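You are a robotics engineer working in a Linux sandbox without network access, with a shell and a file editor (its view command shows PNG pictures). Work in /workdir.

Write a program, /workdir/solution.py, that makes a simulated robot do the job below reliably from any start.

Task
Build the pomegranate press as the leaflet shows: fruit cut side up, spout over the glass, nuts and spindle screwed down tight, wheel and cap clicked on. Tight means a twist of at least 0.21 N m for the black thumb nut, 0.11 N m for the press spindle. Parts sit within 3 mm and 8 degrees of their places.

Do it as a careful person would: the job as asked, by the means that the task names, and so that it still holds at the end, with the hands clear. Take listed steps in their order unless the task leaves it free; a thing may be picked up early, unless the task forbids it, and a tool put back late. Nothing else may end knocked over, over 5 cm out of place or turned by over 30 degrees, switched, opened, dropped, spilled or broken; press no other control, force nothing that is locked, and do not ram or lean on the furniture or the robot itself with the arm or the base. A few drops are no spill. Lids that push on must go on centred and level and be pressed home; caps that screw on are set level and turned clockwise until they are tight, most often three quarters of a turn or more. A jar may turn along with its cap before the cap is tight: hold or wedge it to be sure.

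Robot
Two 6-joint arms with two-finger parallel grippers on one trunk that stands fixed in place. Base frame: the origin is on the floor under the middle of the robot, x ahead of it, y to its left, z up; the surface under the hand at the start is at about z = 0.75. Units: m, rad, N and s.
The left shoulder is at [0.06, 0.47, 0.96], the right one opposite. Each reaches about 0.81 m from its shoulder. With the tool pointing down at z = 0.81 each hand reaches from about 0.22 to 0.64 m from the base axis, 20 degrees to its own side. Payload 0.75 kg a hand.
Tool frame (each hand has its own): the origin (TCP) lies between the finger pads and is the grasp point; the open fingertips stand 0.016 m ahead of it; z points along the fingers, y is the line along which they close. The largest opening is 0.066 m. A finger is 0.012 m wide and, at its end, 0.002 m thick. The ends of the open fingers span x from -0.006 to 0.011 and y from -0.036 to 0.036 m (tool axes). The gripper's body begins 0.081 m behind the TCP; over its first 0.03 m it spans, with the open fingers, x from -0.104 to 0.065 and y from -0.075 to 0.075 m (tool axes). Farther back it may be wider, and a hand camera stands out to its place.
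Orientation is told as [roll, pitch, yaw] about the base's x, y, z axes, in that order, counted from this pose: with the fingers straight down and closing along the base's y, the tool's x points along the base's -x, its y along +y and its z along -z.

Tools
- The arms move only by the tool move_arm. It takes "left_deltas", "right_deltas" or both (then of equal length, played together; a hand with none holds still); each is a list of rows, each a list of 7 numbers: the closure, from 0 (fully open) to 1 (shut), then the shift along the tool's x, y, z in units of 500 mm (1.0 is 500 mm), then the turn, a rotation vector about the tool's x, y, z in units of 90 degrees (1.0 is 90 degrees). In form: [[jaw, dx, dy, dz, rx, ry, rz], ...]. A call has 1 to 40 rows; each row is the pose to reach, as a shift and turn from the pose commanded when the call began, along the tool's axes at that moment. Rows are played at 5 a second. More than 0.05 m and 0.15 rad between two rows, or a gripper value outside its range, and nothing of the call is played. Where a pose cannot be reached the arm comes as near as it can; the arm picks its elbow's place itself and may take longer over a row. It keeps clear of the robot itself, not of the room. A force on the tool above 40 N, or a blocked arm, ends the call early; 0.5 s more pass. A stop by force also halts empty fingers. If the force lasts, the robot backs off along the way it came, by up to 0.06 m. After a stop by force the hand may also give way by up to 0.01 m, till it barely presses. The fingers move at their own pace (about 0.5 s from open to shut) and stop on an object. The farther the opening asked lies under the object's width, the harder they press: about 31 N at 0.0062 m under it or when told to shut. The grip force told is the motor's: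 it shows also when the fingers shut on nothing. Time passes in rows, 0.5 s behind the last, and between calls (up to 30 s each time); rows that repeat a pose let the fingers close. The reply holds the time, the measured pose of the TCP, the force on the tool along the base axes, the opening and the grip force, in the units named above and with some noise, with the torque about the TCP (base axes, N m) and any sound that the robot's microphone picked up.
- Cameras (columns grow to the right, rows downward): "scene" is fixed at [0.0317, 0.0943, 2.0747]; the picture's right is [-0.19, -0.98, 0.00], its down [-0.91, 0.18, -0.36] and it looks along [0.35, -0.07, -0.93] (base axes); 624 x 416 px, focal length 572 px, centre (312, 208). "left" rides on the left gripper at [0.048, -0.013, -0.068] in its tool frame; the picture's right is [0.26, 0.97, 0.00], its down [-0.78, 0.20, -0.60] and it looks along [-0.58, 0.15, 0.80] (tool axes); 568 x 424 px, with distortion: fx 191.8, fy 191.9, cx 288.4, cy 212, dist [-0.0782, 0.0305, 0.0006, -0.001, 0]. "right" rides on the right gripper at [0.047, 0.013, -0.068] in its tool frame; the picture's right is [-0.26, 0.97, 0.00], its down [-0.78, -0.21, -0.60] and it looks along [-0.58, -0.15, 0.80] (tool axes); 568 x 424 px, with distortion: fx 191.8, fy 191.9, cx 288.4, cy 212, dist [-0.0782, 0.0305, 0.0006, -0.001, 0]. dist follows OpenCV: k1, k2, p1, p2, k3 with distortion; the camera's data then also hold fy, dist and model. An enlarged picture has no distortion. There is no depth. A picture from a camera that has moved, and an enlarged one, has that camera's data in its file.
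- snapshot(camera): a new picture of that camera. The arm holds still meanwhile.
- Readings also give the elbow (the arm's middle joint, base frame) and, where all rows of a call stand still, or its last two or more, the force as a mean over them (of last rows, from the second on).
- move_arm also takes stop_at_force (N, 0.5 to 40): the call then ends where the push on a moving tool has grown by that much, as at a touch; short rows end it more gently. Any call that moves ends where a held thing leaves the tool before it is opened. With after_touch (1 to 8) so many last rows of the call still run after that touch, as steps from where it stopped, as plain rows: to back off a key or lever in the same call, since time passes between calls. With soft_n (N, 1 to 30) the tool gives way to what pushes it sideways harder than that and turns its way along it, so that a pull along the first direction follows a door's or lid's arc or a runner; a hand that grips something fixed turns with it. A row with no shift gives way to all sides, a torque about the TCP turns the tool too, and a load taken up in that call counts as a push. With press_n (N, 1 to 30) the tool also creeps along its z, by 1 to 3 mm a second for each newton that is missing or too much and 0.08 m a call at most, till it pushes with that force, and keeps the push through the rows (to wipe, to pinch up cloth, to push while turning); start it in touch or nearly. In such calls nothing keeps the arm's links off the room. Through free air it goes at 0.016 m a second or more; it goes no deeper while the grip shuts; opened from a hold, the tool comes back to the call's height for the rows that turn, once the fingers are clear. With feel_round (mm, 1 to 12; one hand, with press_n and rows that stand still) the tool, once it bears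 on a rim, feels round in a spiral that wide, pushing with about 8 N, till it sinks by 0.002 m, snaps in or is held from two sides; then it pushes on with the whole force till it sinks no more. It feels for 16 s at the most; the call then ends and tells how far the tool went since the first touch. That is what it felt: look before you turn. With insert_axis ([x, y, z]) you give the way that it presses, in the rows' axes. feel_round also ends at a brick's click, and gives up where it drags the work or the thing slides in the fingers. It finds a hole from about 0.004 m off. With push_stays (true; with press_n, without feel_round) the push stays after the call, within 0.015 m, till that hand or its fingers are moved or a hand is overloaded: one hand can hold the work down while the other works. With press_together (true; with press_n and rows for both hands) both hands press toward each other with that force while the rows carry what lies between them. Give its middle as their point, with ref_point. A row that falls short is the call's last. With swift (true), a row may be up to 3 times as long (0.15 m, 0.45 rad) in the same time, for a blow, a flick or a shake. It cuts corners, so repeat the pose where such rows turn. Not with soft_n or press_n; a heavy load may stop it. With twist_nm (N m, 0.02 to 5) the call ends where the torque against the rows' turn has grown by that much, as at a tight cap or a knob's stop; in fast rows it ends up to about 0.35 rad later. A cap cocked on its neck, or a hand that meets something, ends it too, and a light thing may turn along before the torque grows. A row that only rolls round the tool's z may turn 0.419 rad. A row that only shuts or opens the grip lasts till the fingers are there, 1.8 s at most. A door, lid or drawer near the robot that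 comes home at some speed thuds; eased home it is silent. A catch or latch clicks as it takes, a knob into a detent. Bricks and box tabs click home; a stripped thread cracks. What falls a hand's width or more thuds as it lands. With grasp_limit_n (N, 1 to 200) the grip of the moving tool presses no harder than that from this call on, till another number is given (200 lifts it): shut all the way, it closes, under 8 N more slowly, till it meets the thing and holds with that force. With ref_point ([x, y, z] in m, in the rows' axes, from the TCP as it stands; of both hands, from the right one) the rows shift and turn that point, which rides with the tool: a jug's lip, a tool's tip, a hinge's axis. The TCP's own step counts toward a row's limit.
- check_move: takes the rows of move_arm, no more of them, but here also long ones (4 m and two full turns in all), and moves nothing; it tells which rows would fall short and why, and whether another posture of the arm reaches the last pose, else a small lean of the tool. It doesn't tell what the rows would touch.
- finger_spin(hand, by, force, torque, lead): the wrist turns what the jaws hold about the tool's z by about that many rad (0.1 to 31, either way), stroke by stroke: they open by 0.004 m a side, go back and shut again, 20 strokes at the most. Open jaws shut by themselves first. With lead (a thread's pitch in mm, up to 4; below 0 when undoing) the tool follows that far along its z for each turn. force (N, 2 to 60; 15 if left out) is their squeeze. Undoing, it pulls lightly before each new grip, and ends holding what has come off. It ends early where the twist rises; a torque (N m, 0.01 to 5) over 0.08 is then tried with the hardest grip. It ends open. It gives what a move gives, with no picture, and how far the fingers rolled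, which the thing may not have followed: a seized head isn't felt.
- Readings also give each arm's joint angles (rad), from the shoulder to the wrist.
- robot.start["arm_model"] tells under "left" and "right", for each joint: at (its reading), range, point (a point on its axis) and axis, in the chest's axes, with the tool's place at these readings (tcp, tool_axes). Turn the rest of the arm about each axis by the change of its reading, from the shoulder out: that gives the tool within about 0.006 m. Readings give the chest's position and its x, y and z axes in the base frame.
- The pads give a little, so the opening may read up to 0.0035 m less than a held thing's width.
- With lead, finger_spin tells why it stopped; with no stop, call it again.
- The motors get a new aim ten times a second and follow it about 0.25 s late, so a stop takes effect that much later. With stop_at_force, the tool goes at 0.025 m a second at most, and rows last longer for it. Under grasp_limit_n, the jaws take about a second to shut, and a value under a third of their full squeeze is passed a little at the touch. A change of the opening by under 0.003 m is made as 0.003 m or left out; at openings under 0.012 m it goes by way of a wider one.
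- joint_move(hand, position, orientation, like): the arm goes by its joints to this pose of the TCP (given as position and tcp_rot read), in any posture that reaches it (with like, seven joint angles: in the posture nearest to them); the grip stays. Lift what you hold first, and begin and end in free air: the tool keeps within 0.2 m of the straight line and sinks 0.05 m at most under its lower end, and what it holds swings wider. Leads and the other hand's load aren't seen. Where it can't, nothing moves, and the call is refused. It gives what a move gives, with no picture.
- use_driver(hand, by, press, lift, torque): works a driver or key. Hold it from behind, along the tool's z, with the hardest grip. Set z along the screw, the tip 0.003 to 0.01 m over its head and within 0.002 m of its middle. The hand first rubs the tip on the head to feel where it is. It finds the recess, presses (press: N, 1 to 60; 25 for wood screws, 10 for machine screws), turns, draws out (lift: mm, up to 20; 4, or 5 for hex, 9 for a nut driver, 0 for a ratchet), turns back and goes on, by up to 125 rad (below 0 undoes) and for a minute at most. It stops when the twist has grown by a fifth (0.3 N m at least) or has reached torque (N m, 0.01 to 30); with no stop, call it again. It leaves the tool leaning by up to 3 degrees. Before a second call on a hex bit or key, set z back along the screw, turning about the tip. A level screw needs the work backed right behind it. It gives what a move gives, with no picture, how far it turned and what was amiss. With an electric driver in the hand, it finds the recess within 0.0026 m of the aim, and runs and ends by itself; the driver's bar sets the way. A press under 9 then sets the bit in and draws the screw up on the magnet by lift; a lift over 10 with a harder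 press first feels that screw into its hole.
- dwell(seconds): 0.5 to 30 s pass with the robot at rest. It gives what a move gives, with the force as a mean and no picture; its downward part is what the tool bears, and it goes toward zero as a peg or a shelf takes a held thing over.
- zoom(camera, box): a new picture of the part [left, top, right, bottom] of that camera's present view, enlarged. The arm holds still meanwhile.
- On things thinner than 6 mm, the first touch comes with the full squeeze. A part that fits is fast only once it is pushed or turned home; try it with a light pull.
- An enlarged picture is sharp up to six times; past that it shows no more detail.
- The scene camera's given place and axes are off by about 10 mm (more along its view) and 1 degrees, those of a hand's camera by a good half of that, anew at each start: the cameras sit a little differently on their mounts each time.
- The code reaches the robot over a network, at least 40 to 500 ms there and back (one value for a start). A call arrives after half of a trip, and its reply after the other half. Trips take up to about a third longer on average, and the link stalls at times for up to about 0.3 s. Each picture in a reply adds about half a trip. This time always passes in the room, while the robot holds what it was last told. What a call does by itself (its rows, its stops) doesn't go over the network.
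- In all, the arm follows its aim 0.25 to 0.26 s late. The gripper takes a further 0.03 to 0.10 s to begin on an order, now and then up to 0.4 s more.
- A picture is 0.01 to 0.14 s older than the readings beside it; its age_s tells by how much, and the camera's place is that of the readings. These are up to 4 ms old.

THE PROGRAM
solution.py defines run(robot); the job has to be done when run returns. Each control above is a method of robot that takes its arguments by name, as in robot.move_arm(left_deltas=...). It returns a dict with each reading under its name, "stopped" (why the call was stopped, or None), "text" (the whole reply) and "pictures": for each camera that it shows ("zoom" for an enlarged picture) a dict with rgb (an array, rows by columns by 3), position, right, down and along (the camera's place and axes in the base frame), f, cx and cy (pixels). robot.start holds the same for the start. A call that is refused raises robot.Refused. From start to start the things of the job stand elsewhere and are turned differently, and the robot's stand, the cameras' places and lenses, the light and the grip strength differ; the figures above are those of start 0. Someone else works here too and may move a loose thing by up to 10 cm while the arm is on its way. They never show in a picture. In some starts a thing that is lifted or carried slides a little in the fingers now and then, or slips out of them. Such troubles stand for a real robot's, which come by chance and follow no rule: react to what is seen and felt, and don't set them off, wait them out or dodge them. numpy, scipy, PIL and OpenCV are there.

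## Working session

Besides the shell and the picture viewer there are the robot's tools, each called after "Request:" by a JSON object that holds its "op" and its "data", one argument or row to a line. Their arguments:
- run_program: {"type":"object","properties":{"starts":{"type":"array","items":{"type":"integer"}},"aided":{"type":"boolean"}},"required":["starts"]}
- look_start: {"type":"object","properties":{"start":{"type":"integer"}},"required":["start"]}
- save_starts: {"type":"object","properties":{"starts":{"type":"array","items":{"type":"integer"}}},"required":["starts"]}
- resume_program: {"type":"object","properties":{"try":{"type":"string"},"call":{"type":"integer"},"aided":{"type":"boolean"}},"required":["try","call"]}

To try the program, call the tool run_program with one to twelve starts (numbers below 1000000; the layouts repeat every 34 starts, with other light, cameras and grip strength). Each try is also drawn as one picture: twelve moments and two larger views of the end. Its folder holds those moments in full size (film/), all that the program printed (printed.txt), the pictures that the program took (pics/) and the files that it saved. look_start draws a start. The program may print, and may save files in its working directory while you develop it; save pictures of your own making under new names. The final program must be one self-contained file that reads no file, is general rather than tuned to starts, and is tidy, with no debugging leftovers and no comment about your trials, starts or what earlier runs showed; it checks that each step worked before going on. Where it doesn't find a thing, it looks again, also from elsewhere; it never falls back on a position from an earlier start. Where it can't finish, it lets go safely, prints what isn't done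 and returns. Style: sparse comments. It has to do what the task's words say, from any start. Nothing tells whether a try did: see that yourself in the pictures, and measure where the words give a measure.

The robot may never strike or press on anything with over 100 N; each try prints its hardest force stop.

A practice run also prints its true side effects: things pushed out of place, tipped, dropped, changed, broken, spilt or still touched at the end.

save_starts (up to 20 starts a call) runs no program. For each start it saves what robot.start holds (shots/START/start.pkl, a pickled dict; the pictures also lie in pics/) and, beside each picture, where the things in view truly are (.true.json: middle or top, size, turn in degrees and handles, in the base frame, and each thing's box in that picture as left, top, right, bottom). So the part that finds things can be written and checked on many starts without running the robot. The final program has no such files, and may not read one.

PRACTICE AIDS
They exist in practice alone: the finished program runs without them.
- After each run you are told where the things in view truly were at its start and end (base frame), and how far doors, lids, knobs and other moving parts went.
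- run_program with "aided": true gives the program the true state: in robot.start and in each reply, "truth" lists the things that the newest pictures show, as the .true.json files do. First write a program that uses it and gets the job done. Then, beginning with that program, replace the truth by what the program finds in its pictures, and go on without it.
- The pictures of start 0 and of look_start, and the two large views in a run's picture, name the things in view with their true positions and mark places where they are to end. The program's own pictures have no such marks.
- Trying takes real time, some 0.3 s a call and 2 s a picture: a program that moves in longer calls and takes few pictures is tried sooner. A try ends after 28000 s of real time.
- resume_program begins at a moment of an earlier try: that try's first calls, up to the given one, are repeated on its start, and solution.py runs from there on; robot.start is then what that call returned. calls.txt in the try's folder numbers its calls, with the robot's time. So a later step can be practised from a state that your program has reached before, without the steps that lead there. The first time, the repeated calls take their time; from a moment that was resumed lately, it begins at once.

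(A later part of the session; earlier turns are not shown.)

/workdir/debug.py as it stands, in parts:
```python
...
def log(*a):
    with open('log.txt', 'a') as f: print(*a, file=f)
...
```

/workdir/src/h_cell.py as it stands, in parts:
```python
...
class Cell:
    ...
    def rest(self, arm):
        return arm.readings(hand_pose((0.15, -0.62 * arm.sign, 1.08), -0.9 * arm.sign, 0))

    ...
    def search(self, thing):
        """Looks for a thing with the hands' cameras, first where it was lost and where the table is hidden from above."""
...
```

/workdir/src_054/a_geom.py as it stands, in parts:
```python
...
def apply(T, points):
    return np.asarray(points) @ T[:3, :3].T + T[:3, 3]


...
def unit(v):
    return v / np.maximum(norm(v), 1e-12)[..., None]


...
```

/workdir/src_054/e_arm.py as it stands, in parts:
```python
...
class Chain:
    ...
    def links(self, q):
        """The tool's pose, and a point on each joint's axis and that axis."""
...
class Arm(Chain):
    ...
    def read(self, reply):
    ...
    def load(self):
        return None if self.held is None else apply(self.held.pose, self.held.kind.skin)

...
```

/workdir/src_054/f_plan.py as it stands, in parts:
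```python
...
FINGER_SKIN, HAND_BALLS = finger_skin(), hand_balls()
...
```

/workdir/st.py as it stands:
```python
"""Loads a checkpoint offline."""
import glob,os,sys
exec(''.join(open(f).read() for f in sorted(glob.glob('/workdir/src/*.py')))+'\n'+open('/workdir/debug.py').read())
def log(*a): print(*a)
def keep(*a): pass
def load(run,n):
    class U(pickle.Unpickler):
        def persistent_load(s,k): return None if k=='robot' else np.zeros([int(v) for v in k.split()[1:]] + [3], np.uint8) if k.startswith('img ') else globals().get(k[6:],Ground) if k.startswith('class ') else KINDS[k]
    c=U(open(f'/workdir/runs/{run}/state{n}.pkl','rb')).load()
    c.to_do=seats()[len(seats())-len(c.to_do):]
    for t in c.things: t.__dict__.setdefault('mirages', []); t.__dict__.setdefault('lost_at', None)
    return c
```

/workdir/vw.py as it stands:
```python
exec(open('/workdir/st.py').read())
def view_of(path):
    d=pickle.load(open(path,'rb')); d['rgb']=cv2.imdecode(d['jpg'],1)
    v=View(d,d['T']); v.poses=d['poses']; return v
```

View /workdir/v/a.png

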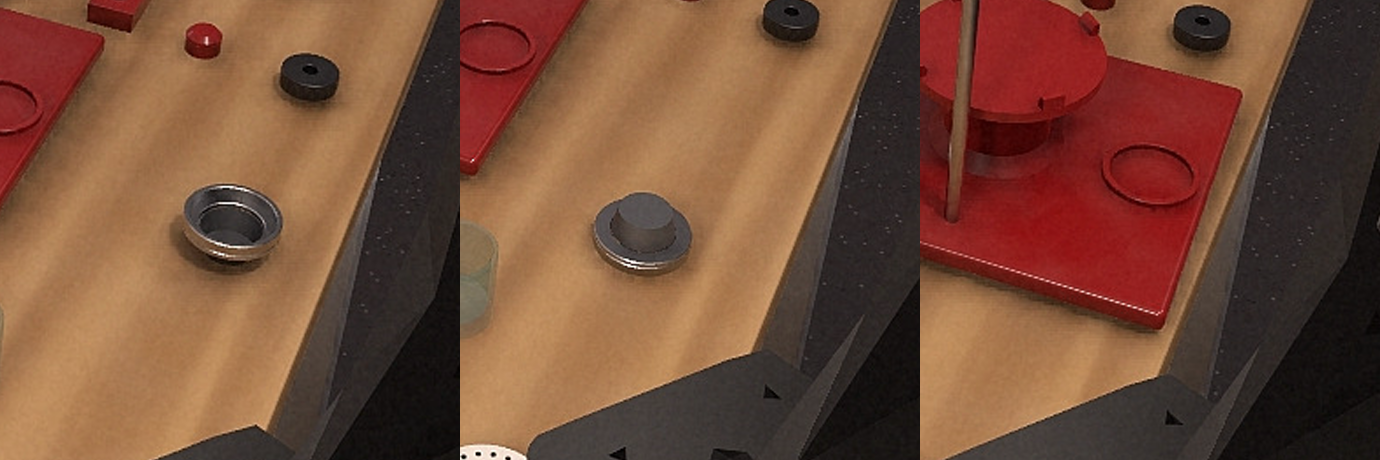

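```bash
cd /workdir && rm -rf runs/054_*/pics; seg(){ awk -v a="=== checkpoint $2 " 'index($0,a){f=1;next} f{print} f&&/=== checkpoint/{exit}' runs/054_start$1/log.txt | grep -v '^    [lr]\|\[k\|  base \|  rack \|sight \|wider\|watched s\|watched p' | cut -c1-110; }; echo == 115; seg 115 547; echo == 117; seg 117 520; echo; seg 117 639;  echo == 123; seg 123 393
```

```text
== 115
plan basket [(2.3, True)]
pick basket left az 0 tilt 0 1
settle 2 [ 0.8 -0.3  0.2  0.2 -0.3  0.1]
settle 1 [-0.3 -0.6  0.3  0.1 -0.2 -0.4]
  vantage 0.72 [ 22. -22.  15.]
settle 4 [ 1.1 -0.3  2.  -0.3 -0.2 -0.2]
  sink [-0.4 -0.4 -0.3  0.1 -0.   0.2]
  sink [-0.5 -0.4 -0.5  0.   0.1  0.1]
settle 2 [ 0.1 -0.3  0.7  0.1 -0.  -0.1]
  sink [ 0.1  0.6 -0.1  0.1  0.2 -0.1]
settle 2 [ 0.5 -0.3 -0.4 -0.1 -0.2  0.1]
  sink [ 1.  -1.3 -1.3  0.1  0.1 -0.1]
settle 2 [-0.2 -0.6  0.9 -0.2  0.1 -0. ]
settle 3 [-0.2  0.2 -0.4 -0.1  0.2  0.1]
seen basket [0.7 0.1 0.3] tilt 0.1
seated basket 0.3 yaw 0.0 at [ 1.6  0.7 76. ] 
watched fruit at [ 2.1  0.9 85. ] 
settle 1 [ 0.   0.2  0.5 -0.1 -0.1  0.3]
settle 0 [ 0.6 -0.3  0.4 -0.   0.   0.3]
settle 1 [-0.5 -1.   0.7 -0.3 -0.   0.1]
settle 6 [-0.6 -0.4  1.  -0.1  0.1 -0.4]
settle 6 [ 0.1  0.8  0.6 -0.  -0.2  0.4]
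seen basket [-0.1 -2.9  0.1] tilt 0.2
seated basket 0.1 yaw 0.0 at [ 0.9 -2.3 76. ] 
watched fruit at [ 0.  -4.6 85. ] 
settle 2 [-0.2 -0.6  2.2 -0.2 -0.4  0.1]
settle 0 [-0.3  0.5 -0.2 -0.  -0.2  0.1]
settle 2 [ 0.2 -0.7  2.1 -0.2 -0.   0.3]
settle 1 [ 0.4  0.2  0.5  0.  -0.4  0.3]
settle 3 [-0.4  0.1  0.6 -0.  -0.1  0.2]
seen basket [-0.2 -1.   0.2] tilt 0.1
seated basket 0.2 yaw 0.0 at [ 0.1 -2.2 76. ] 
watched fruit at [ 0.3 -2.2 85. ] 
settle 0 [-0.  -0.2 -0.  -0.3 -0.4  0.1]
settle 0 [ 0.4 -0.4  0.4 -0.4 -0.4 -0.2]
settle 1 [-0.2 -0.7  0.3 -0.1 -0.2 -0.1]
settle 6 [ 0.4 -0.9  1.4 -0.4 -0.1 -0.3]
settle 1 [ 0.5 -0.5  0.9 -0.1 -0.1  0. ]
settle 6 [ 0.6 -0.3  1.1 -0.1 -0.1 -0.1]
seen basket [-0.9 -2.3  0. ] tilt 0.2
seated basket 0.0 yaw 0.0 at [-0.6 -2.8 76. ] 
watched fruit at [-0.2 -2.7 85. ] 
TROUBLE the basket does not sit right
=== checkpoint 684 cpu 181 next basket
== 117
plan basket [(2.3, True)]
pick basket left az 270 tilt 0 -1
settle 2 [ 1.  -0.3  2.9 -0.  -0.2 -0.1]
settle 2 [-0.7  0.1 -0.2 -0.   0.1  0.1]
  vantage 0.68 [  0. -22.  15.]
settle 2 [-0.1  0.2 -1.5  0.1  0.1  0.2]
  sink [ 0.3 -0.3 -0.  -0.1 -0.2  0.1]
  sink [-0.1 -1.6  0.5 -0.2  0.1  0.2]
settle 2 [-0.1  0.1  0.6  0.1 -0.  -0.1]
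  sink [-0.2 -0.1  1.6 -0.2 -0.1  0. ]
settle 1 [-0.1  0.4 -1.2  0.1  0.1 -0. ]
  sink [ 0.6 -0.8 -0.7 -0.2 -0.1  0. ]
settle 4 [ 0.3 -0.4  0.4 -0.2 -0.1 -0.1]
seen basket [-1.6  0.  -0. ] tilt 0.1
seated basket -0.0 yaw 0.0 at [-1.3  0.1 76. ] 
watched fruit at [ 0.3  0.8 85. ] 
settle 0 [-0.1  0.7 -0.   0.4 -0.1  0.2]
settle 2 [ 0.4  0.   0.9  0.  -0.2  0. ]
settle 2 [ 0.1 -0.2  0.5 -0.1 -0.3 -0.1]
settle 2 [ 0.2  0.3 -0.6 -0.2 -0.3 -0.2]
seen basket [-2.9  0.1 -0.1] tilt 0.1
seated basket -0.1 yaw 0.0 at [-2.7  0.2 76. ] 
watched fruit at [-5.1 -0.2 85. ] 
settle 0 [-0.1 -0.2 -0.   0.2 -0.4 -0.1]
settle 2 [ 0.   0.7 -0.3  0.2 -0.1 -0.1]
settle 2 [ 0.4  0.3  0.4  0.1 -0.1  0.2]
settle 6 [-0.3  0.2  0.6  0.2 -0.   0.1]
settle 2 [ 0.1 -0.1  0.5  0.1 -0.  -0. ]
seen basket [-2.1  0.1 -0.1] tilt 0.1
seated basket -0.1 yaw 0.0 at [-3.7 -0.1 76. ] 
watched fruit at [-2.8 -0.2 85. ] 
settle 0 [-0.   0.5 -0.   0.2  0.1 -0.2]
settle 0 [-0.2  0.1 -0.7  0.2  0.2 -0.2]
settle 2 [ 0.4  0.4  1.   0.1 -0.2 -0.1]
settle 6 [-0.2 -0.4  0.9  0.   0.  -0.3]
settle 3 [ 0.   0.   0.4  0.   0.  -0.2]
seen basket [-1.9 -0.6 -0.1] tilt 0.1
seated basket -0.1 yaw 0.0 at [-2.6 -0.8 76. ] 
watched fruit at [-1.8 -0.3 85. ] 
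TROUBLE the basket does not sit right
=== checkpoint 639 cpu 157 next basket

plan basket [(4.4, True)]
pick basket left az 270 tilt 0 -1
settle 2 [ 0.1  0.3  0.2 -0.2 -0.1  0. ]
settle 1 [ 0.3 -0.5  0.2 -0.1 -0.  -0.1]
  vantage 0.68 [  0. -22.  15.]
settle 3 [ 0.1  0.5 -0.7  0.1  0.1  0.1]
  sink [ 1.1 -1.8  5.4 -0.6 -0.5 -0.1]
  sink [ 1.4 -2.3  5.2 -0.7 -0.6 -0. ]
  vantage 0.68 [  0. -22.  15.]
watched fruit at [-5. -0. 85.] 
TROUBLE the fruit has been pushed aside
=== checkpoint 677 cpu 167 next basket
== 123
plan basket [(3.0, True)]
pick basket left az 135 tilt -12 1
settle 1 [ 0.8  0.1  1.3  0.4 -0.2  0.2]
settle 2 [ 0.  -0.1  0.7 -0.  -0.2 -0.1]
settle 1 [ 0.6 -0.1 -0.6 -0.1 -0.6 -0.1]
  vantage 0.63 [-22.  22.  15.]
settle 4 [ 0.2 -0.7 -1.2 -0.3 -0.2 -0.1]
  sink [ 0.2 -0.6  0.4 -0.3 -0.1  0.2]
  sink [ 1.1  0.   1.4 -0.2 -0.3 -0. ]
settle 1 [ 0.  -0.5  0.9 -0.2  0.2  0.1]
  sink [ 0.2 -0.5  0.3  0.2 -0.1 -0.2]
settle 1 [-0.2  0.2  1.   0.  -0.  -0.1]
  sink [ 0.9 -1.4  0.5 -0.3 -0.1  0.1]
settle 6 [-0.1  0.3 -0.2  0.1  0.1  0. ]
seen basket [ 0.8  1.5 -0.1] tilt 0.1
seated basket -0.1 yaw 0.0 at [ 0.9  1.7 76. ] 
watched fruit at [ 0.7  0.8 85. ] 
settle 0 [ 0.2  0.3 -0.  -0.   0.3 -0. ]
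settle 0 [ 0.2  0.3 -0.4 -0.1 -0.1 -0.1]
settle 1 [ 0.5  0.2 -0.1  0.  -0.3 -0.3]
settle 5 [-0.2  0.3 -0.3 -0.1  0.  -0.1]
seen basket [ 1.7  0.3 -0. ] tilt 0.1
seated basket -0.0 yaw 0.0 at [ 2.   0.9 76. ] 
watched fruit at [ 0.8  0.2 85. ] 
settle 1 [ 0.7  0.6  1.2 -0.   0.   0. ]
settle 2 [-0.2  0.3  0.5 -0.2 -0.  -0.1]
settle 1 [ 0.9 -0.5  0.4 -0.1 -0.4 -0.2]
settle 6 [ 0.5 -0.5  1.5 -0.1 -0.1  0.1]
seen basket [ 0.9  0.4 -0.1] tilt 0.3
seated basket -0.1 yaw 0.0 at [ 1.4  0.6 76. ] 
watched fruit at [ 2.5  1.4 85. ] 
settle 1 [-0.4 -0.6  0.7  0.  -0.1 -0.1]
settle 0 [-0.4 -0.3 -1.2  0.1 -0.1 -0.3]
settle 2 [-0.   0.7  0.1  0.3 -0.1 -0.2]
settle 4 [-0.   0.1 -0.9  0.2 -0.1 -0.1]
settle 2 [-0.3  0.2  0.2 -0.2 -0.1 -0.2]
seen basket [ 1.7  1.1 -0.1] tilt 0.1
seated basket -0.1 yaw 0.0 at [ 2.6  1.8 76. ] 
watched fruit at [ 1.4  1.2 85. ] 
TROUBLE the basket does not sit right
=== checkpoint 514 cpu 125 next basket
```

```bash
cd /workdir && awk '/seated basket/{n++} n==1{print} n==2{exit}' runs/054_start117/log.txt | grep -v 'settle\|wider' | cut -c1-100; echo; awk '/seated basket/{n++} n==1{print} n==2{exit}' runs/054_start115/log.txt | grep -v 'settle\|wider' | cut -c1-100 | head -32
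```

```text
seated basket -0.0 yaw 0.0 at [-1.3  0.1 76. ] 
  [k 117]
  sight strainer score 0.71 n 720 surprise 3.2 [-0.   0.1 -0.7  0.  -0.   0. ]
watched strainer at [ -0.5 -82.4  45.8] 
  [k 118]
  sight pan score 0.54 n 527 surprise 0.5 [ 0.1 -0.1  0.2  0.1  0.  -0.1]
watched pan at [ 0.5 -0.1 72. ] 
  [k 119]
  sight fruit score 0.75 n 106 surprise 0.8 [ 0.   0.  -0.3  0.1  0.1 -0. ]
watched fruit at [ 0.3  0.8 85. ] 
    left [347.  184.6 928.5] w 12.8 F [ 0.3 -0.5 -4. ] 
    left [346.3 187.7 896.2] w 12.8 F [ 2.4 -1.2  3. ] 
    left [346.3 187.5 882.8] w 12.8 F [ 0.9 -0.3  3.4] 
    left [346.4 187.4 881. ] w 12.8 F [ 0.2 -0.9  3. ] 
    left [345.8 188.3 880.2] w 12.8 F [ 1.3 -0.6  1.1] 
    left [345.8 188.1 880.2] w 3.4 F [ 1.6 -1.1  1.4] 
    left [345.8 188.4 881.2] w 3.4 F [ 1.9 -2.2 -6.7] 
    left [345.9 188.2 882.1] w 3.4 F [ 0.7 -0.6 -5.9] 
    left [345.4 187.1 880.8] w 3.4 F [-4.1  5.  -1.8] 
    left [346.3 185.9 883.2] w 3.4 F [ 0.8 -1.7 -4. ] 
    left [346.9 186.5 883.2] w 12.4 F [ 2.3 -1.8  1.2] 
    left [346.  185.6 901.5] w 12.4 F [ 0.4  0.  -5.4] 
    left [346.3 185.9 901.6] w 65.7 F [ 1.4 -1.3 -0.3] 
    left [346.3 184.7 927.2] w 65.7 F [ 0.2 -1.2 -5.1] 
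  [k 120]
  sight press score 0.58 n 547 surprise 0.2 [ 0.1 -0.   0.7 -0.   0.1 -0. ]
  [k 121]
  sight basket score 0.69 n 499 surprise 2.3 [-0.   3.  -0.1 -0.1 -0.   0. ]
seen basket [-2.9  0.1 -0.1] tilt 0.1
  [k 122]
  sight basket score 0.69 n 499 surprise 0.1 [-0.   0.  -0.  -0.1 -0.   0. ]

seated basket 0.3 yaw 0.0 at [ 1.6  0.7 76. ] 
  [k 111]
  sight strainer score 0.66 n 403 surprise 1.3 [ 0.1 -0.2 -0.4  0.   0.1 -0. ]
watched strainer at [  0.8 -83.8  45.8] 
  [k 112]
  sight pan score 0.66 n 326 surprise 1.0 [-0.  -0.1  0.4 -0.  -0.  -0.7]
watched pan at [ 0.5 -0.1 72. ] 
  [k 113]
  sight fruit score 0.75 n 90 surprise 1.0 [-0.1 -0.2  0.2 -0.1 -0.2  0. ]
watched fruit at [ 2.1  0.9 85. ] 
    left [334.2 114.8 924.3] w 12.6 F [-1.1 -0.1 -4.6] 
    left [333.5 118.7 892.3] w 12.6 F [ 1.6 -1.3  2.2] 
    left [332.3 118.1 891.8] w 12.6 F [ 3.7 -3.4 -1.2] 
    left [331.8 118.6 879.9] w 12.6 F [-0.1 -1.   2.2] 
    left [332.  118.6 879.7] w 2.7 F [ 0.  -2.2  4.8] 
    left [332.6 119.3 881.3] w 2.7 F [ 0.  -0.1 -3.9] 
    left [331.1 121.6 880.1] w 2.7 F [ 5.8 -8.6 -1.5] 
    left [331.  122.  880.1] w 2.7 F [ 4.2 -5.1 -5.6] 
    left [331.  122.3 879.9] w 2.7 F [ 2.  -3.1 -6.8] 
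    left [331.  122.4 880.9] w 2.7 F [ 2.8 -3.2 -5.4] 
    left [331.3 121.7 880.6] w 2.7 F [ 5.1 -6.6 -2.1] 
    left [330.9 122.2 880.8] w 2.7 F [ 2.8 -3.3 -6.4] 
    left [330.8 122.1 880.9] w 2.7 F [ 2.8 -3.6 -1.4] 
    left [330.6 121.5 880.7] w 2.7 F [-3.8  5.3 -0.4] 
    left [330.3 120.1 880.2] w 2.7 F [-4.2  6.3 -1.1] 
    left [331.  119.4 881.3] w 2.7 F [-4.6  7.  -1.8] 
    left [332.1 118.1 880.6] w 2.7 F [-5.2  6.3 -0.5] 
    left [332.1 118.  880.8] w 2.7 F [ 4.1 -4.2 -3.5] 
    left [332.1 118.  880.8] w 2.7 F [ 4.1 -5.2 -4. ] 
    left [332.3 118.  881.3] w 2.7 F [ 5.1 -7.5 -4. ] 
    left [332.9 118.3 882.2] w 12.6 F [ 5.5 -7.1 -2.4] 
    left [331.5 119.8 899.2] w 12.6 F [ 0.7 -1.3 -5.3] 
```

```bash
cd /workdir && cat > t2.py <<'E'
import glob,re,numpy as np,collections
R=collections.defaultdict(list)
for f in sorted(glob.glob('runs/0[345]*/log.txt')):
    t=open(f).read()
    m=re.search(r'pick basket (\w+) az (-?\d+) tilt (-?\d+) (-?\d)(.*?)=== check',t,re.S)
    if not m: continue
    s=re.findall(r'sight basket score (\S+) n \d+ surprise \S+ \[(.*?)\]',m[5])
    if len(s)<2: continue
    d=np.array(s[1][1].split(),float); a=np.radians(int(m[2])); h=np.array([np.cos(a),np.sin(a),0]); y=np.array([-h[1],h[0],0]); side=int(m[4])
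    top=d[:3]+np.cross(np.radians(d[3:]),[0,0,44])
    R[int(m[3])].append((-top@h,-d[:3]@h,side*d[5],side*d[3:]@h,d[3:]@y))
np.set_printoptions(precision=1,suppress=True,linewidth=150)
print('tilt n  [top along tool x, foot along tool x, yaw*side, droop, swing]')
for k in sorted(R): print(k,len(R[k]),np.median(R[k],0),np.std(R[k],0))
E
python t2.py
```

```text
tilt n  [top along tool x, foot along tool x, yaw*side, droop, swing]
-41 3 [-1.7 -0.4  2.4  1.9  1.4] [1.5 2.2 1.  2.2 2.4]
-32 1 [ 0.1 -0.4  1.7 -2.5 -0.7] [0. 0. 0. 0. 0.]
-22 3 [-0.3 -0.2  0.2 -0.5  0.1] [0.4 0.2 0.2 0.2 0.2]
-12 7 [-0.3 -0.2  0.  -0.2  0.1] [0.4 0.7 0.3 0.6 0.4]
0 57 [ 2.7  2.8 -1.8 -0.1  0.2] [0.6 0.7 1.  0.3 0.2]
```

```bash
cd /workdir && seg(){ awk -v a="=== checkpoint $2 " 'index($0,a){f=1;next} f{print} f&&/=== checkpoint/{exit}' runs/054_start$1/log.txt | grep -v "$3"'\[k\|  base \|  rack \|watched s\|watched p' | cut -c1-130; }; echo == 119; seg 119 502 | tail -16; echo; seg 119 919 '^    [lr]\|'; echo == 115; seg 115 1397 | tail -22;  echo == 123; seg 123 1470 '^    [lr]\|'; seg 123 $(grep -A0 "=== checkpoint" runs/054_start123/log.txt | awk '$3>1470{print $3; exit}') '^    [lr]\|sight\|'
```

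```text
== 119
  wider 0.29 0.59 n 286 170 [-1.2 60.6 -0.8  0.  -0.2 -0.1]
  sight crossbar score 0.29 n 286 surprise 4.5 [ 9.6 -0.5 -0.3 -0.2 -0.1  1.2]
    right [ 429.9 -235.3  819.5] w 44.1 F [-6.1 -3.5  1.2] 
    right [ 437.9 -237.7  795. ] w 44.1 F [-4.1 -2.3  2.4] 
    right [ 438.3 -238.2  794.5] w 44.1 F [-4.2 -2.9  3.3] 
    right [ 437.8 -237.1  793.9] w 44.1 F [-5.3 -3.2  1.5] 
    right [ 438.2 -237.3  793.2] w 44.1 F [-6.5 -2.5  2.3] 
settle 2 [ 0.1  1.1  1.8  0.2 -0.   0.1]
    right [ 439.  -236.3  782.6] w 44.1 F [-1.6  0.2  2.3] 
settle 0 [-0.7  0.1 -0.6  0.  -0.   0.2]
    right [ 438.5 -236.   782.2] w 0.0 F [-2.7 -1.2  1.6] 
    right [ 438.8 -236.4  782.3] w 35.1 F [-1.4 -1.3  2. ] 
    right [ 439.  -235.3  797.9] w 35.1 F [ 0.8  1.4 -4.6] 
    right [ 439.  -235.2  797.9] w 66.1 F [ 1.2  1.4 -5.2] 
TROUBLE the fingers did not close on the crossbar
=== checkpoint 522 cpu 134 next crossbar

found lying spindle 0.60 [508.4  25.1 760.6] tilt 85
plan spindle [(3.1, True)]
pick spindle right az 165 tilt -41 1
  lying spindle score 0.52 tilt 78 [-7.   4.  -5.1 -7.  14.2  6.8]
TROUBLE a pose is out of reach
=== checkpoint 931 cpu 214 next spindle
== 115
    left [ 150.3  617.1 1080.4] w 65.9 F [3.1 3.4 2.1] 
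plan spindle [(6.5, False), (6.9, False), (6.9, False), (7.0, False)]
pick spindle left az 180 tilt -124 1
    left [ 279.9  373.6 1060.9] w 65.9 F [-3.8  1.1 -3.4] 
    left [ 564.8   48.8 1072.3] w 65.9 F [-10.9   7.7  -4. ] 
    left [601.2  17.4 817.5] w 65.9 F [-8.8  5.8  3.2] 
  lying spindle score 0.63 tilt 84 [-1.3 -2.   1.1  1.7 -0.9 -0.6]
    left [600.6  17.2 817. ] w 43.9 F [-9.   6.7  2.5] 
    left [589.2  16.9 800.1] w 43.9 F [-11.9   9.    2. ] 
settle 0 [-0.2  0.6 -0.   0.   0.1  0.4]
    left [588.6  16.9 776.7] w 43.9 F [-7.9  6.5  2.7] 
    left [586.4  17.2 774.9] w 43.9 F [ 7.2 -7.1 -4.4] 
    left [589.2  16.1 782.2] w 43.9 F [ 1.4 -0.4 -2.2] 
    left [588.4  16.3 779.9] w 43.9 F [ 6.5 -5.3 -4.6] 
    left [589.5  17.4 779.7] w 43.9 F [ 8.7 -6.5 -3.4] 
settle 3 [-0.6  0.1  0.4  0.1 -0.2 -0.2]
    left [589.1  18.4 776.5] w 0.0 F [ 8.7 -7.8 -4.5] 
    left [589.4  18.2 776.7] w 35.1 F [ 13.9 -10.9  -5.2] 
    left [589.7  18.8 799.4] w 35.1 F [ 14.5 -10.   -5.4] 
    left [588.4  19.3 798.8] w 65.9 F [ 7.1 -6.7 -4.2] 
TROUBLE the fingers did not close on the spindle
=== checkpoint 1426 cpu 289 next spindle
== 123
  sight wheel score 0.65 n 496 surprise 1.0 [-0.4  0.2 -0.9 -1.1 -0.4  0. ]
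settle 4 [-0.1  3.1 -2.3  0.6  0.2  0. ]
  press 10 at [ -0.8   0.6 236.2] [ 4.5 -5.9 15.5] 
settle 2 [-0.1 -1.5 -0.9 -0.6 -0.2 -0.1]
  sight press score 0.57 n 1661 surprise 3.8 [-0.1 -3.9 -0.2 -0.4  0.2  0.1]
  sight wheel score 0.62 n 557 surprise 1.2 [ 0.1  1.   1.9  0.  -0.2  0. ]
seen wheel [-1.   0.   1.9] tilt 0.2
  sight wheel score 0.60 n 556 surprise 27.7 [-0.1  0.1  1.6  0.1  0.  -0. ]
seated wheel 1.9 yaw 0.0 at [ -1.5   0.  198. ] 
TROUBLE the wheel has not clicked on
=== checkpoint 1498 cpu 256 next wheel
settle 3 [ 0.1  0.6 -0.8  0.1  0.1 -0.1]
  press 10 at [ -3.4   1.  236.9] [ 5.  -7.  13.3] 
  press 16 at [ -3.9   0.6 235.9] [ 0.5 -0.4 19.4] heard: snap
settle 2 [-0.1  0.5  4.8 -0.8 -0.5  0. ]
seen wheel [-0.7  0.4  0.6] tilt 0.2
seated wheel 0.6 yaw 0.0 at [ -1.2   0.4 198. ] 
=== checkpoint 1527 cpu 259 next cap
```

```bash
cd /workdir && export OMP_NUM_THREADS=1; cat > t2.py <<'E'
exec(open('vw.py').read())
np.set_printoptions(precision=2)
seen={}
for d in sorted(glob.glob('runs/0[345]*'))[::-1]:
    s=int(d.split('start')[1]); fs=sorted(glob.glob(d+'/k/*_over.pkl'))
    if s not in seen and fs: seen[s]=pickle.load(open(fs[0],'rb'))['T'][:3,3]
c=load('054_start120',57)
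G=np.array([(x,y,0.77) for x in np.arange(.27,.72,.02) for y in np.arange(-.38,.56,.02)])
def balls(arm,q):
    T,j,_=arm.links(q); limb=[a+s*(b-a) for a,b in ((j[1],j[2]),(j[2],j[3])) for s in np.linspace(0,1,8)]
    return np.vstack([apply(T,HAND_BALLS[:,:3]),limb,[T[:3,3]]]),np.r_[HAND_BALLS[:,3],[0.045]*16,0.04]
def hid(arm,q,eye):
    P,r=balls(arm,q); u=unit(G-eye); d=P-eye; along=u@d.T
    return ((np.sqrt(np.maximum((d**2).sum(1)-along**2,0))<r)&(along>0)).any(1)
for s,e in sorted(seen.items()):
    h=[hid(a,c.rest(a),e) for a in c.arms]
    if any(x.any() for x in h) or e[2]<1.55: print(s,e,[int(x.sum()) for x in h],[ (G[x].min(0)[:2],G[x].max(0)[:2]) for x in h if x.any()])
print(len(seen),c.rest(c.arms[0]),c.arms[0].links(c.rest(c.arms[0]))[1][2:4])
pickle.dump(seen,open('eyes.pkl','wb'))
E
python t2.py
```

```text
72 [0.22 0.66 1.48] [0, 0] []
75 [-0.17 -0.82  2.23] [0, 7] [(array([ 0.27, -0.38]), array([ 0.31, -0.32]))]
120 [0.17 0.74 1.36] [162, 0] [(array([ 0.27, -0.38]), array([0.39, 0.54]))]
67 [-1.05 -0.61  2.04  0.05  1.69 -0.09] [[-0.    0.36  1.24]
 [ 0.15  0.62  1.28]]
```

```bash
cd /workdir && ls && wc -l src/*.py && cat stop.txt resume.txt | tail -5 && ls runs | tail -15 && df -h . | tail -1
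```

```text
L
S
__pycache__
acc.py
build.py
cal0.pkl
cal1_0.pkl
cal1_14.pkl
cal1_7.pkl
calall.pkl
debug.py
dev.py
ed.py
exc.py
exp1.py
eyes.pkl
fitarm.py
fr.pkl
fr.py
fr2.py
fr3.py
fr4.py
kin.py
lay.py
ld.py
m_collect.py
m_enter.py
m_exp.py
m_exp2.py
m_fric.py
m_run.py
meas.py
mont.py
ov.py
p1.py
p2.py
p3.py
pics
plot.py
resume.txt
runs
servo.py
sfm.py
shots
sim.py
sim_extra.py
solution.py
sp.py
src
src_031
src_042
src_043
src_044
src_046
src_049
src_050
src_050b
src_054
st.py
start0
stop.txt
t.py
t0.txt
t1.txt
t2.py
t_cal.py
t_cal2.py
t_cal3.py
t_fing.py
t_fing2.py
t_insp.py
t_insp2.py
t_survey.py
tmp.pkl
tr.py
v
vw.py
   137 src/a_geom.py
   119 src/b_shapes.py
   187 src/c_models.py
   252 src/d_vision.py
   384 src/e_arm.py
   222 src/f_plan.py
   317 src/g_survey.py
   263 src/h_cell.py
   269 src/i_skills.py
   195 src/j1_drag.py
   184 src/j2_fit.py
    65 src/j3_screw.py
   190 src/k_job.py
  2784 total
none
050_start77 558
050_start72 931
050_start74 286
050_start78
050_start79
051_start77
052_start74
053_start72
054_start114
054_start115
054_start116
054_start117
054_start118
054_start119
054_start120
054_start121
054_start122
054_start123
/dev/vda        252G  6.2G   75G   8% /
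```

```bash
cd /workdir && cat src/k_job.py
```

```text
# ---------------------------------------------------------------- the job

class Seat:
    """A part's place on the base, and how far above where it is let go it begins to engage (mm).

    `over` names the parts on which it is centred, wherever they have come to sit; a `loose` seat does not centre it.
    A part that clicks on rests `click` too high till it is pressed home.
    """

    def __init__(self, name, at, rise, over=(), loose=False, thread=None, click=0):
        self.name, self.at, self.rise = name, np.array(at) * MM, rise * MM
        self.over, self.loose, self.thread, self.click = over, loose, thread, click * MM
        self.guides, self.part, self.slack = [], None, max(2.8, rise / 30) * MM
        self.steps = self.setbacks = 0

    def pose(self):
        centres = [thing.pose[:2, 3] for thing in self.guides] + [self.at[:2]]
        return frame((*np.mean(centres, 0), self.at[2]))

    def start(self):
        """Where the part is let go: in its place, at the start of its thread or on its catch."""
        return raised(self.pose(), self.thread.travel if self.thread else self.click)

    @property
    def ringed(self):
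        """Those of the guides that lie free till this part is round them."""
        return [thing for thing in self.guides if thing.seat.rise == 0]

    @property
    def herded(self):
        """Those of the guides that stand loose on the axis of the press."""
        return [thing for thing in self.guides if thing.seat.loose and not self.at[:2].any()]

    @property
    def tender(self):
        """The things that a part which feels for its way would push about."""
        return self.ringed + [t for thing in self.guides for inner in thing.seat.ringed for t in (inner, thing)]

    def is_filled(self):
        if self.part.parent is None or any(norm(thing.pose[:2, 3] - self.at[:2]) > 2.7 * MM for thing in self.ringed):
            return False
        return norm(self.part.pose[:2, 3] - self.at[:2]) < 3.5 * MM


def seats():
    return [Seat("glass", (0, RING_Y, 15.8), 4.2, loose=True),
            Seat("strainer", (0, RING_Y, 45.8), 12, ["glass"], loose=True),
            Seat("pan", (0, 0, 72), 7),
            Seat("disc", (0, 0, 76), 7, ["pan"]),
            Seat("fruit", (0, 0, 85), 0, ["disc"], loose=True),
            Seat("basket", (0, 0, 76), 36, ["disc", "fruit"], loose=True),
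            Seat("plate", (0, 0, 112), 14.2, ["basket"], loose=True),
            *[Seat("column", (x, 0, 15.8), 176.4) for x in (-ROD_X, ROD_X)],
            Seat("crossbar", (0, 0, 155.8), 36.4),
            *[Seat("washer", (x, 0, 169.8), 22.4) for x in (-ROD_X, ROD_X)],
            *[Seat("nut", (x, 0, 173.8), 10.9, thread=Thread(7.5, 1.25, 0.3)) for x in (-ROD_X, ROD_X)],
            Seat("spindle", (0, 0, 144), 28, ["crossbar"], thread=Thread(10.2, 1.7, 0.18)),
            Seat("wheel", (0, 0, 198), 9, ["crossbar"], click=2),
            Seat("cap", (0, 0, 212.4), 4.8, ["wheel"], click=1.4)]


class Builder(Fastener):
    """Works through the leaflet's steps."""

    def __init__(self, robot):
        super().__init__(robot)
        self.to_do, self.done, self.sited = seats(), [], False

    def candidates(self, seat):
        """The thing that sits badly in a seat, or else the loose ones that fit it."""
        things = [t for t in self.named(seat.name) if t.parent is not self.base or t.seat is seat]
        if all(t.T is None for t in things):
            self.search(things[0])
        for thing in things:
            if thing.name in REVERSIBLE and thing.T is not None and lies(thing.T):
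                self.choose_top(thing)
        return [t for t in things if t.parent is self.base] or [t for t in things if t.T is not None]

    def plan(self, seat):
        """The thing for a seat, the way to take it, and the spot where it changes hands or grip, if it has to."""
        random = np.random.default_rng(seat.steps)

        def best(source, target):
            ways = carries(self.arms, source, target)
            return sorted(ways, key=lambda way: way.price + 0.3 * seat.setbacks * random.normal())[:1]

        goal, options = self.base.T @ seat.start(), []
        ends = {t: (self.source(t), self.stances(t, goal, seat.rise + HOVER + 2 * MM, True)) for t in self.candidates(seat)}
        for thing, (source, target) in ends.items():
            options += [(way.price, thing, way, None) for way in best(source, target)]
        for thing, (source, target) in ends.items():
            for near, enough in ((MIDDLE, 4.5), (thing.T[:2, 3], 7), (goal[:2, 3], 9)):
                for spot in self.spots(thing, near) if all(option[0] > enough for option in options) else ():
                    stop = self.stances(thing, spot, 0.02)
                    for way in best(source, stop):
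                        onward = min([20 + 20 * norm(spot[:2, 3] - MIDDLE)] + [other.price for other in best(stop, target)])
                        options.append((1.3 + max(way.price, onward) + 0.3 * min(way.price, onward), thing, way, spot))
        if not options:
            loose = [thing for thing in ends if thing.parent is None]
            if loose and not any(self.clear_round(thing) for thing in loose):
                loose[0].lose("cannot be taken where it seems to be")
            raise Trouble(f"no way is found to bring the {seat.name} to its place")
        log(f"plan {seat.name} {sorted((round(float(o[0]), 1), o[3] is None) for o in options)[:4]}")  #DBG
        return min(options, key=lambda option: option[0])[1:]

    def install(self, seat):
        """Does the next piece of work on a seat; tells whether its part is in place for good."""
        seat.guides = [self.named(name)[0] for name in seat.over]
        if seat.part is not None and seat.part.parent is self.base:
            return self.screw_down(seat.part, seat) if seat.thread else self.click_on(seat.part, seat)
        thing, way, spot = self.plan(seat)
        if spot is not None:
            self.move_over(way, thing, spot)
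            return False
        self.pick(way.arm, thing, way.grip)
        thing.seat, seat.part, way.arm.clicked = seat, None, False
        self.fit_in(way.arm, seat, way.turn)
        self.put(way.arm, self.base)
        clicked = bool(seat.click) and way.arm.clicked
        excess = self.inspect(way.arm, thing, seat.pose() if clicked else seat.start())
        if not clicked and (abs(excess) > seat.slack or not self.centre(way.arm, thing, way.grip)):
            raise Trouble(f"the {thing.name} does not sit right")
        seat.part = thing
        return clicked or not (seat.click or seat.thread)

    def click_on(self, thing, seat):
        arm = self.push_home(thing)
        excess = self.inspect(arm, thing, seat.pose())
        if not arm.clicked and excess > seat.click / 2:
            seat.part = thing if excess < seat.click + seat.slack else None
            raise Trouble(f"the {thing.name} has not clicked on")
        return True

    def step(self):
        self.let_go()
        if self.rack is None:
            return self.get_bearings()
        begun = any(t.seat is self.to_do[0] and t.parent is self.base for t in self.things)
        if self.done and not begun and not self.done[-1].is_filled():
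            self.done[-1].part = None
            self.to_do.insert(0, self.done.pop())
        self.take_stock()
        too_far = self.headroom(self.base.T) < 0 and all(t.parent is not self.base for t in self.named("column"))
        self.sited = not too_far and (self.sited or self.to_do[0].setbacks > 2 or not self.shut_in(self.base.T))
        if not self.sited:
            self.sited = self.bring_base_nearer()
        elif not begun and self.to_do[0].steps < 12 and self.fetch_forward():
            return
        elif self.install(self.to_do[0]):
            self.done.append(self.to_do.pop(0))

    def build(self):
        while self.to_do and self.to_do[0].setbacks < 7 and self.to_do[0].steps < 20:
            seat = self.to_do[0]
            seat.steps += 1
            try:
                self.step()
            except (Trouble, self.robot.Refused) as trouble:
                print(f"Setback with the {seat.name}: {trouble}")
                log("TROUBLE", trouble)  #DBG
                seat.setbacks += 1
            checkpoint(self)  #DBG

    def unload(self):
        """Lowers whatever is still held till it bears on something, and opens the hand."""
        for arm in self.arms:
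            if arm.held is not None:
                self.sink(arm, raised(arm.T, TABLE - apply(arm.T, arm.load())[:, 2].min()), 0, 0.006, stop_at_force=18)
                self.put(arm, None)

    def stand_back(self):
        for action in (self.let_go, self.unload, self.make_room):
            try:
                action()
            except (Trouble, self.robot.Refused) as trouble:
                print(f"While standing back: {trouble}")


def run(robot):
    builder = Builder(robot)
    try:
        builder.build()
    finally:
        builder.stand_back()
    if builder.to_do:
        print("Not done:", ", ".join(seat.name for seat in builder.to_do))
    else:
        print("The press is built.")
```

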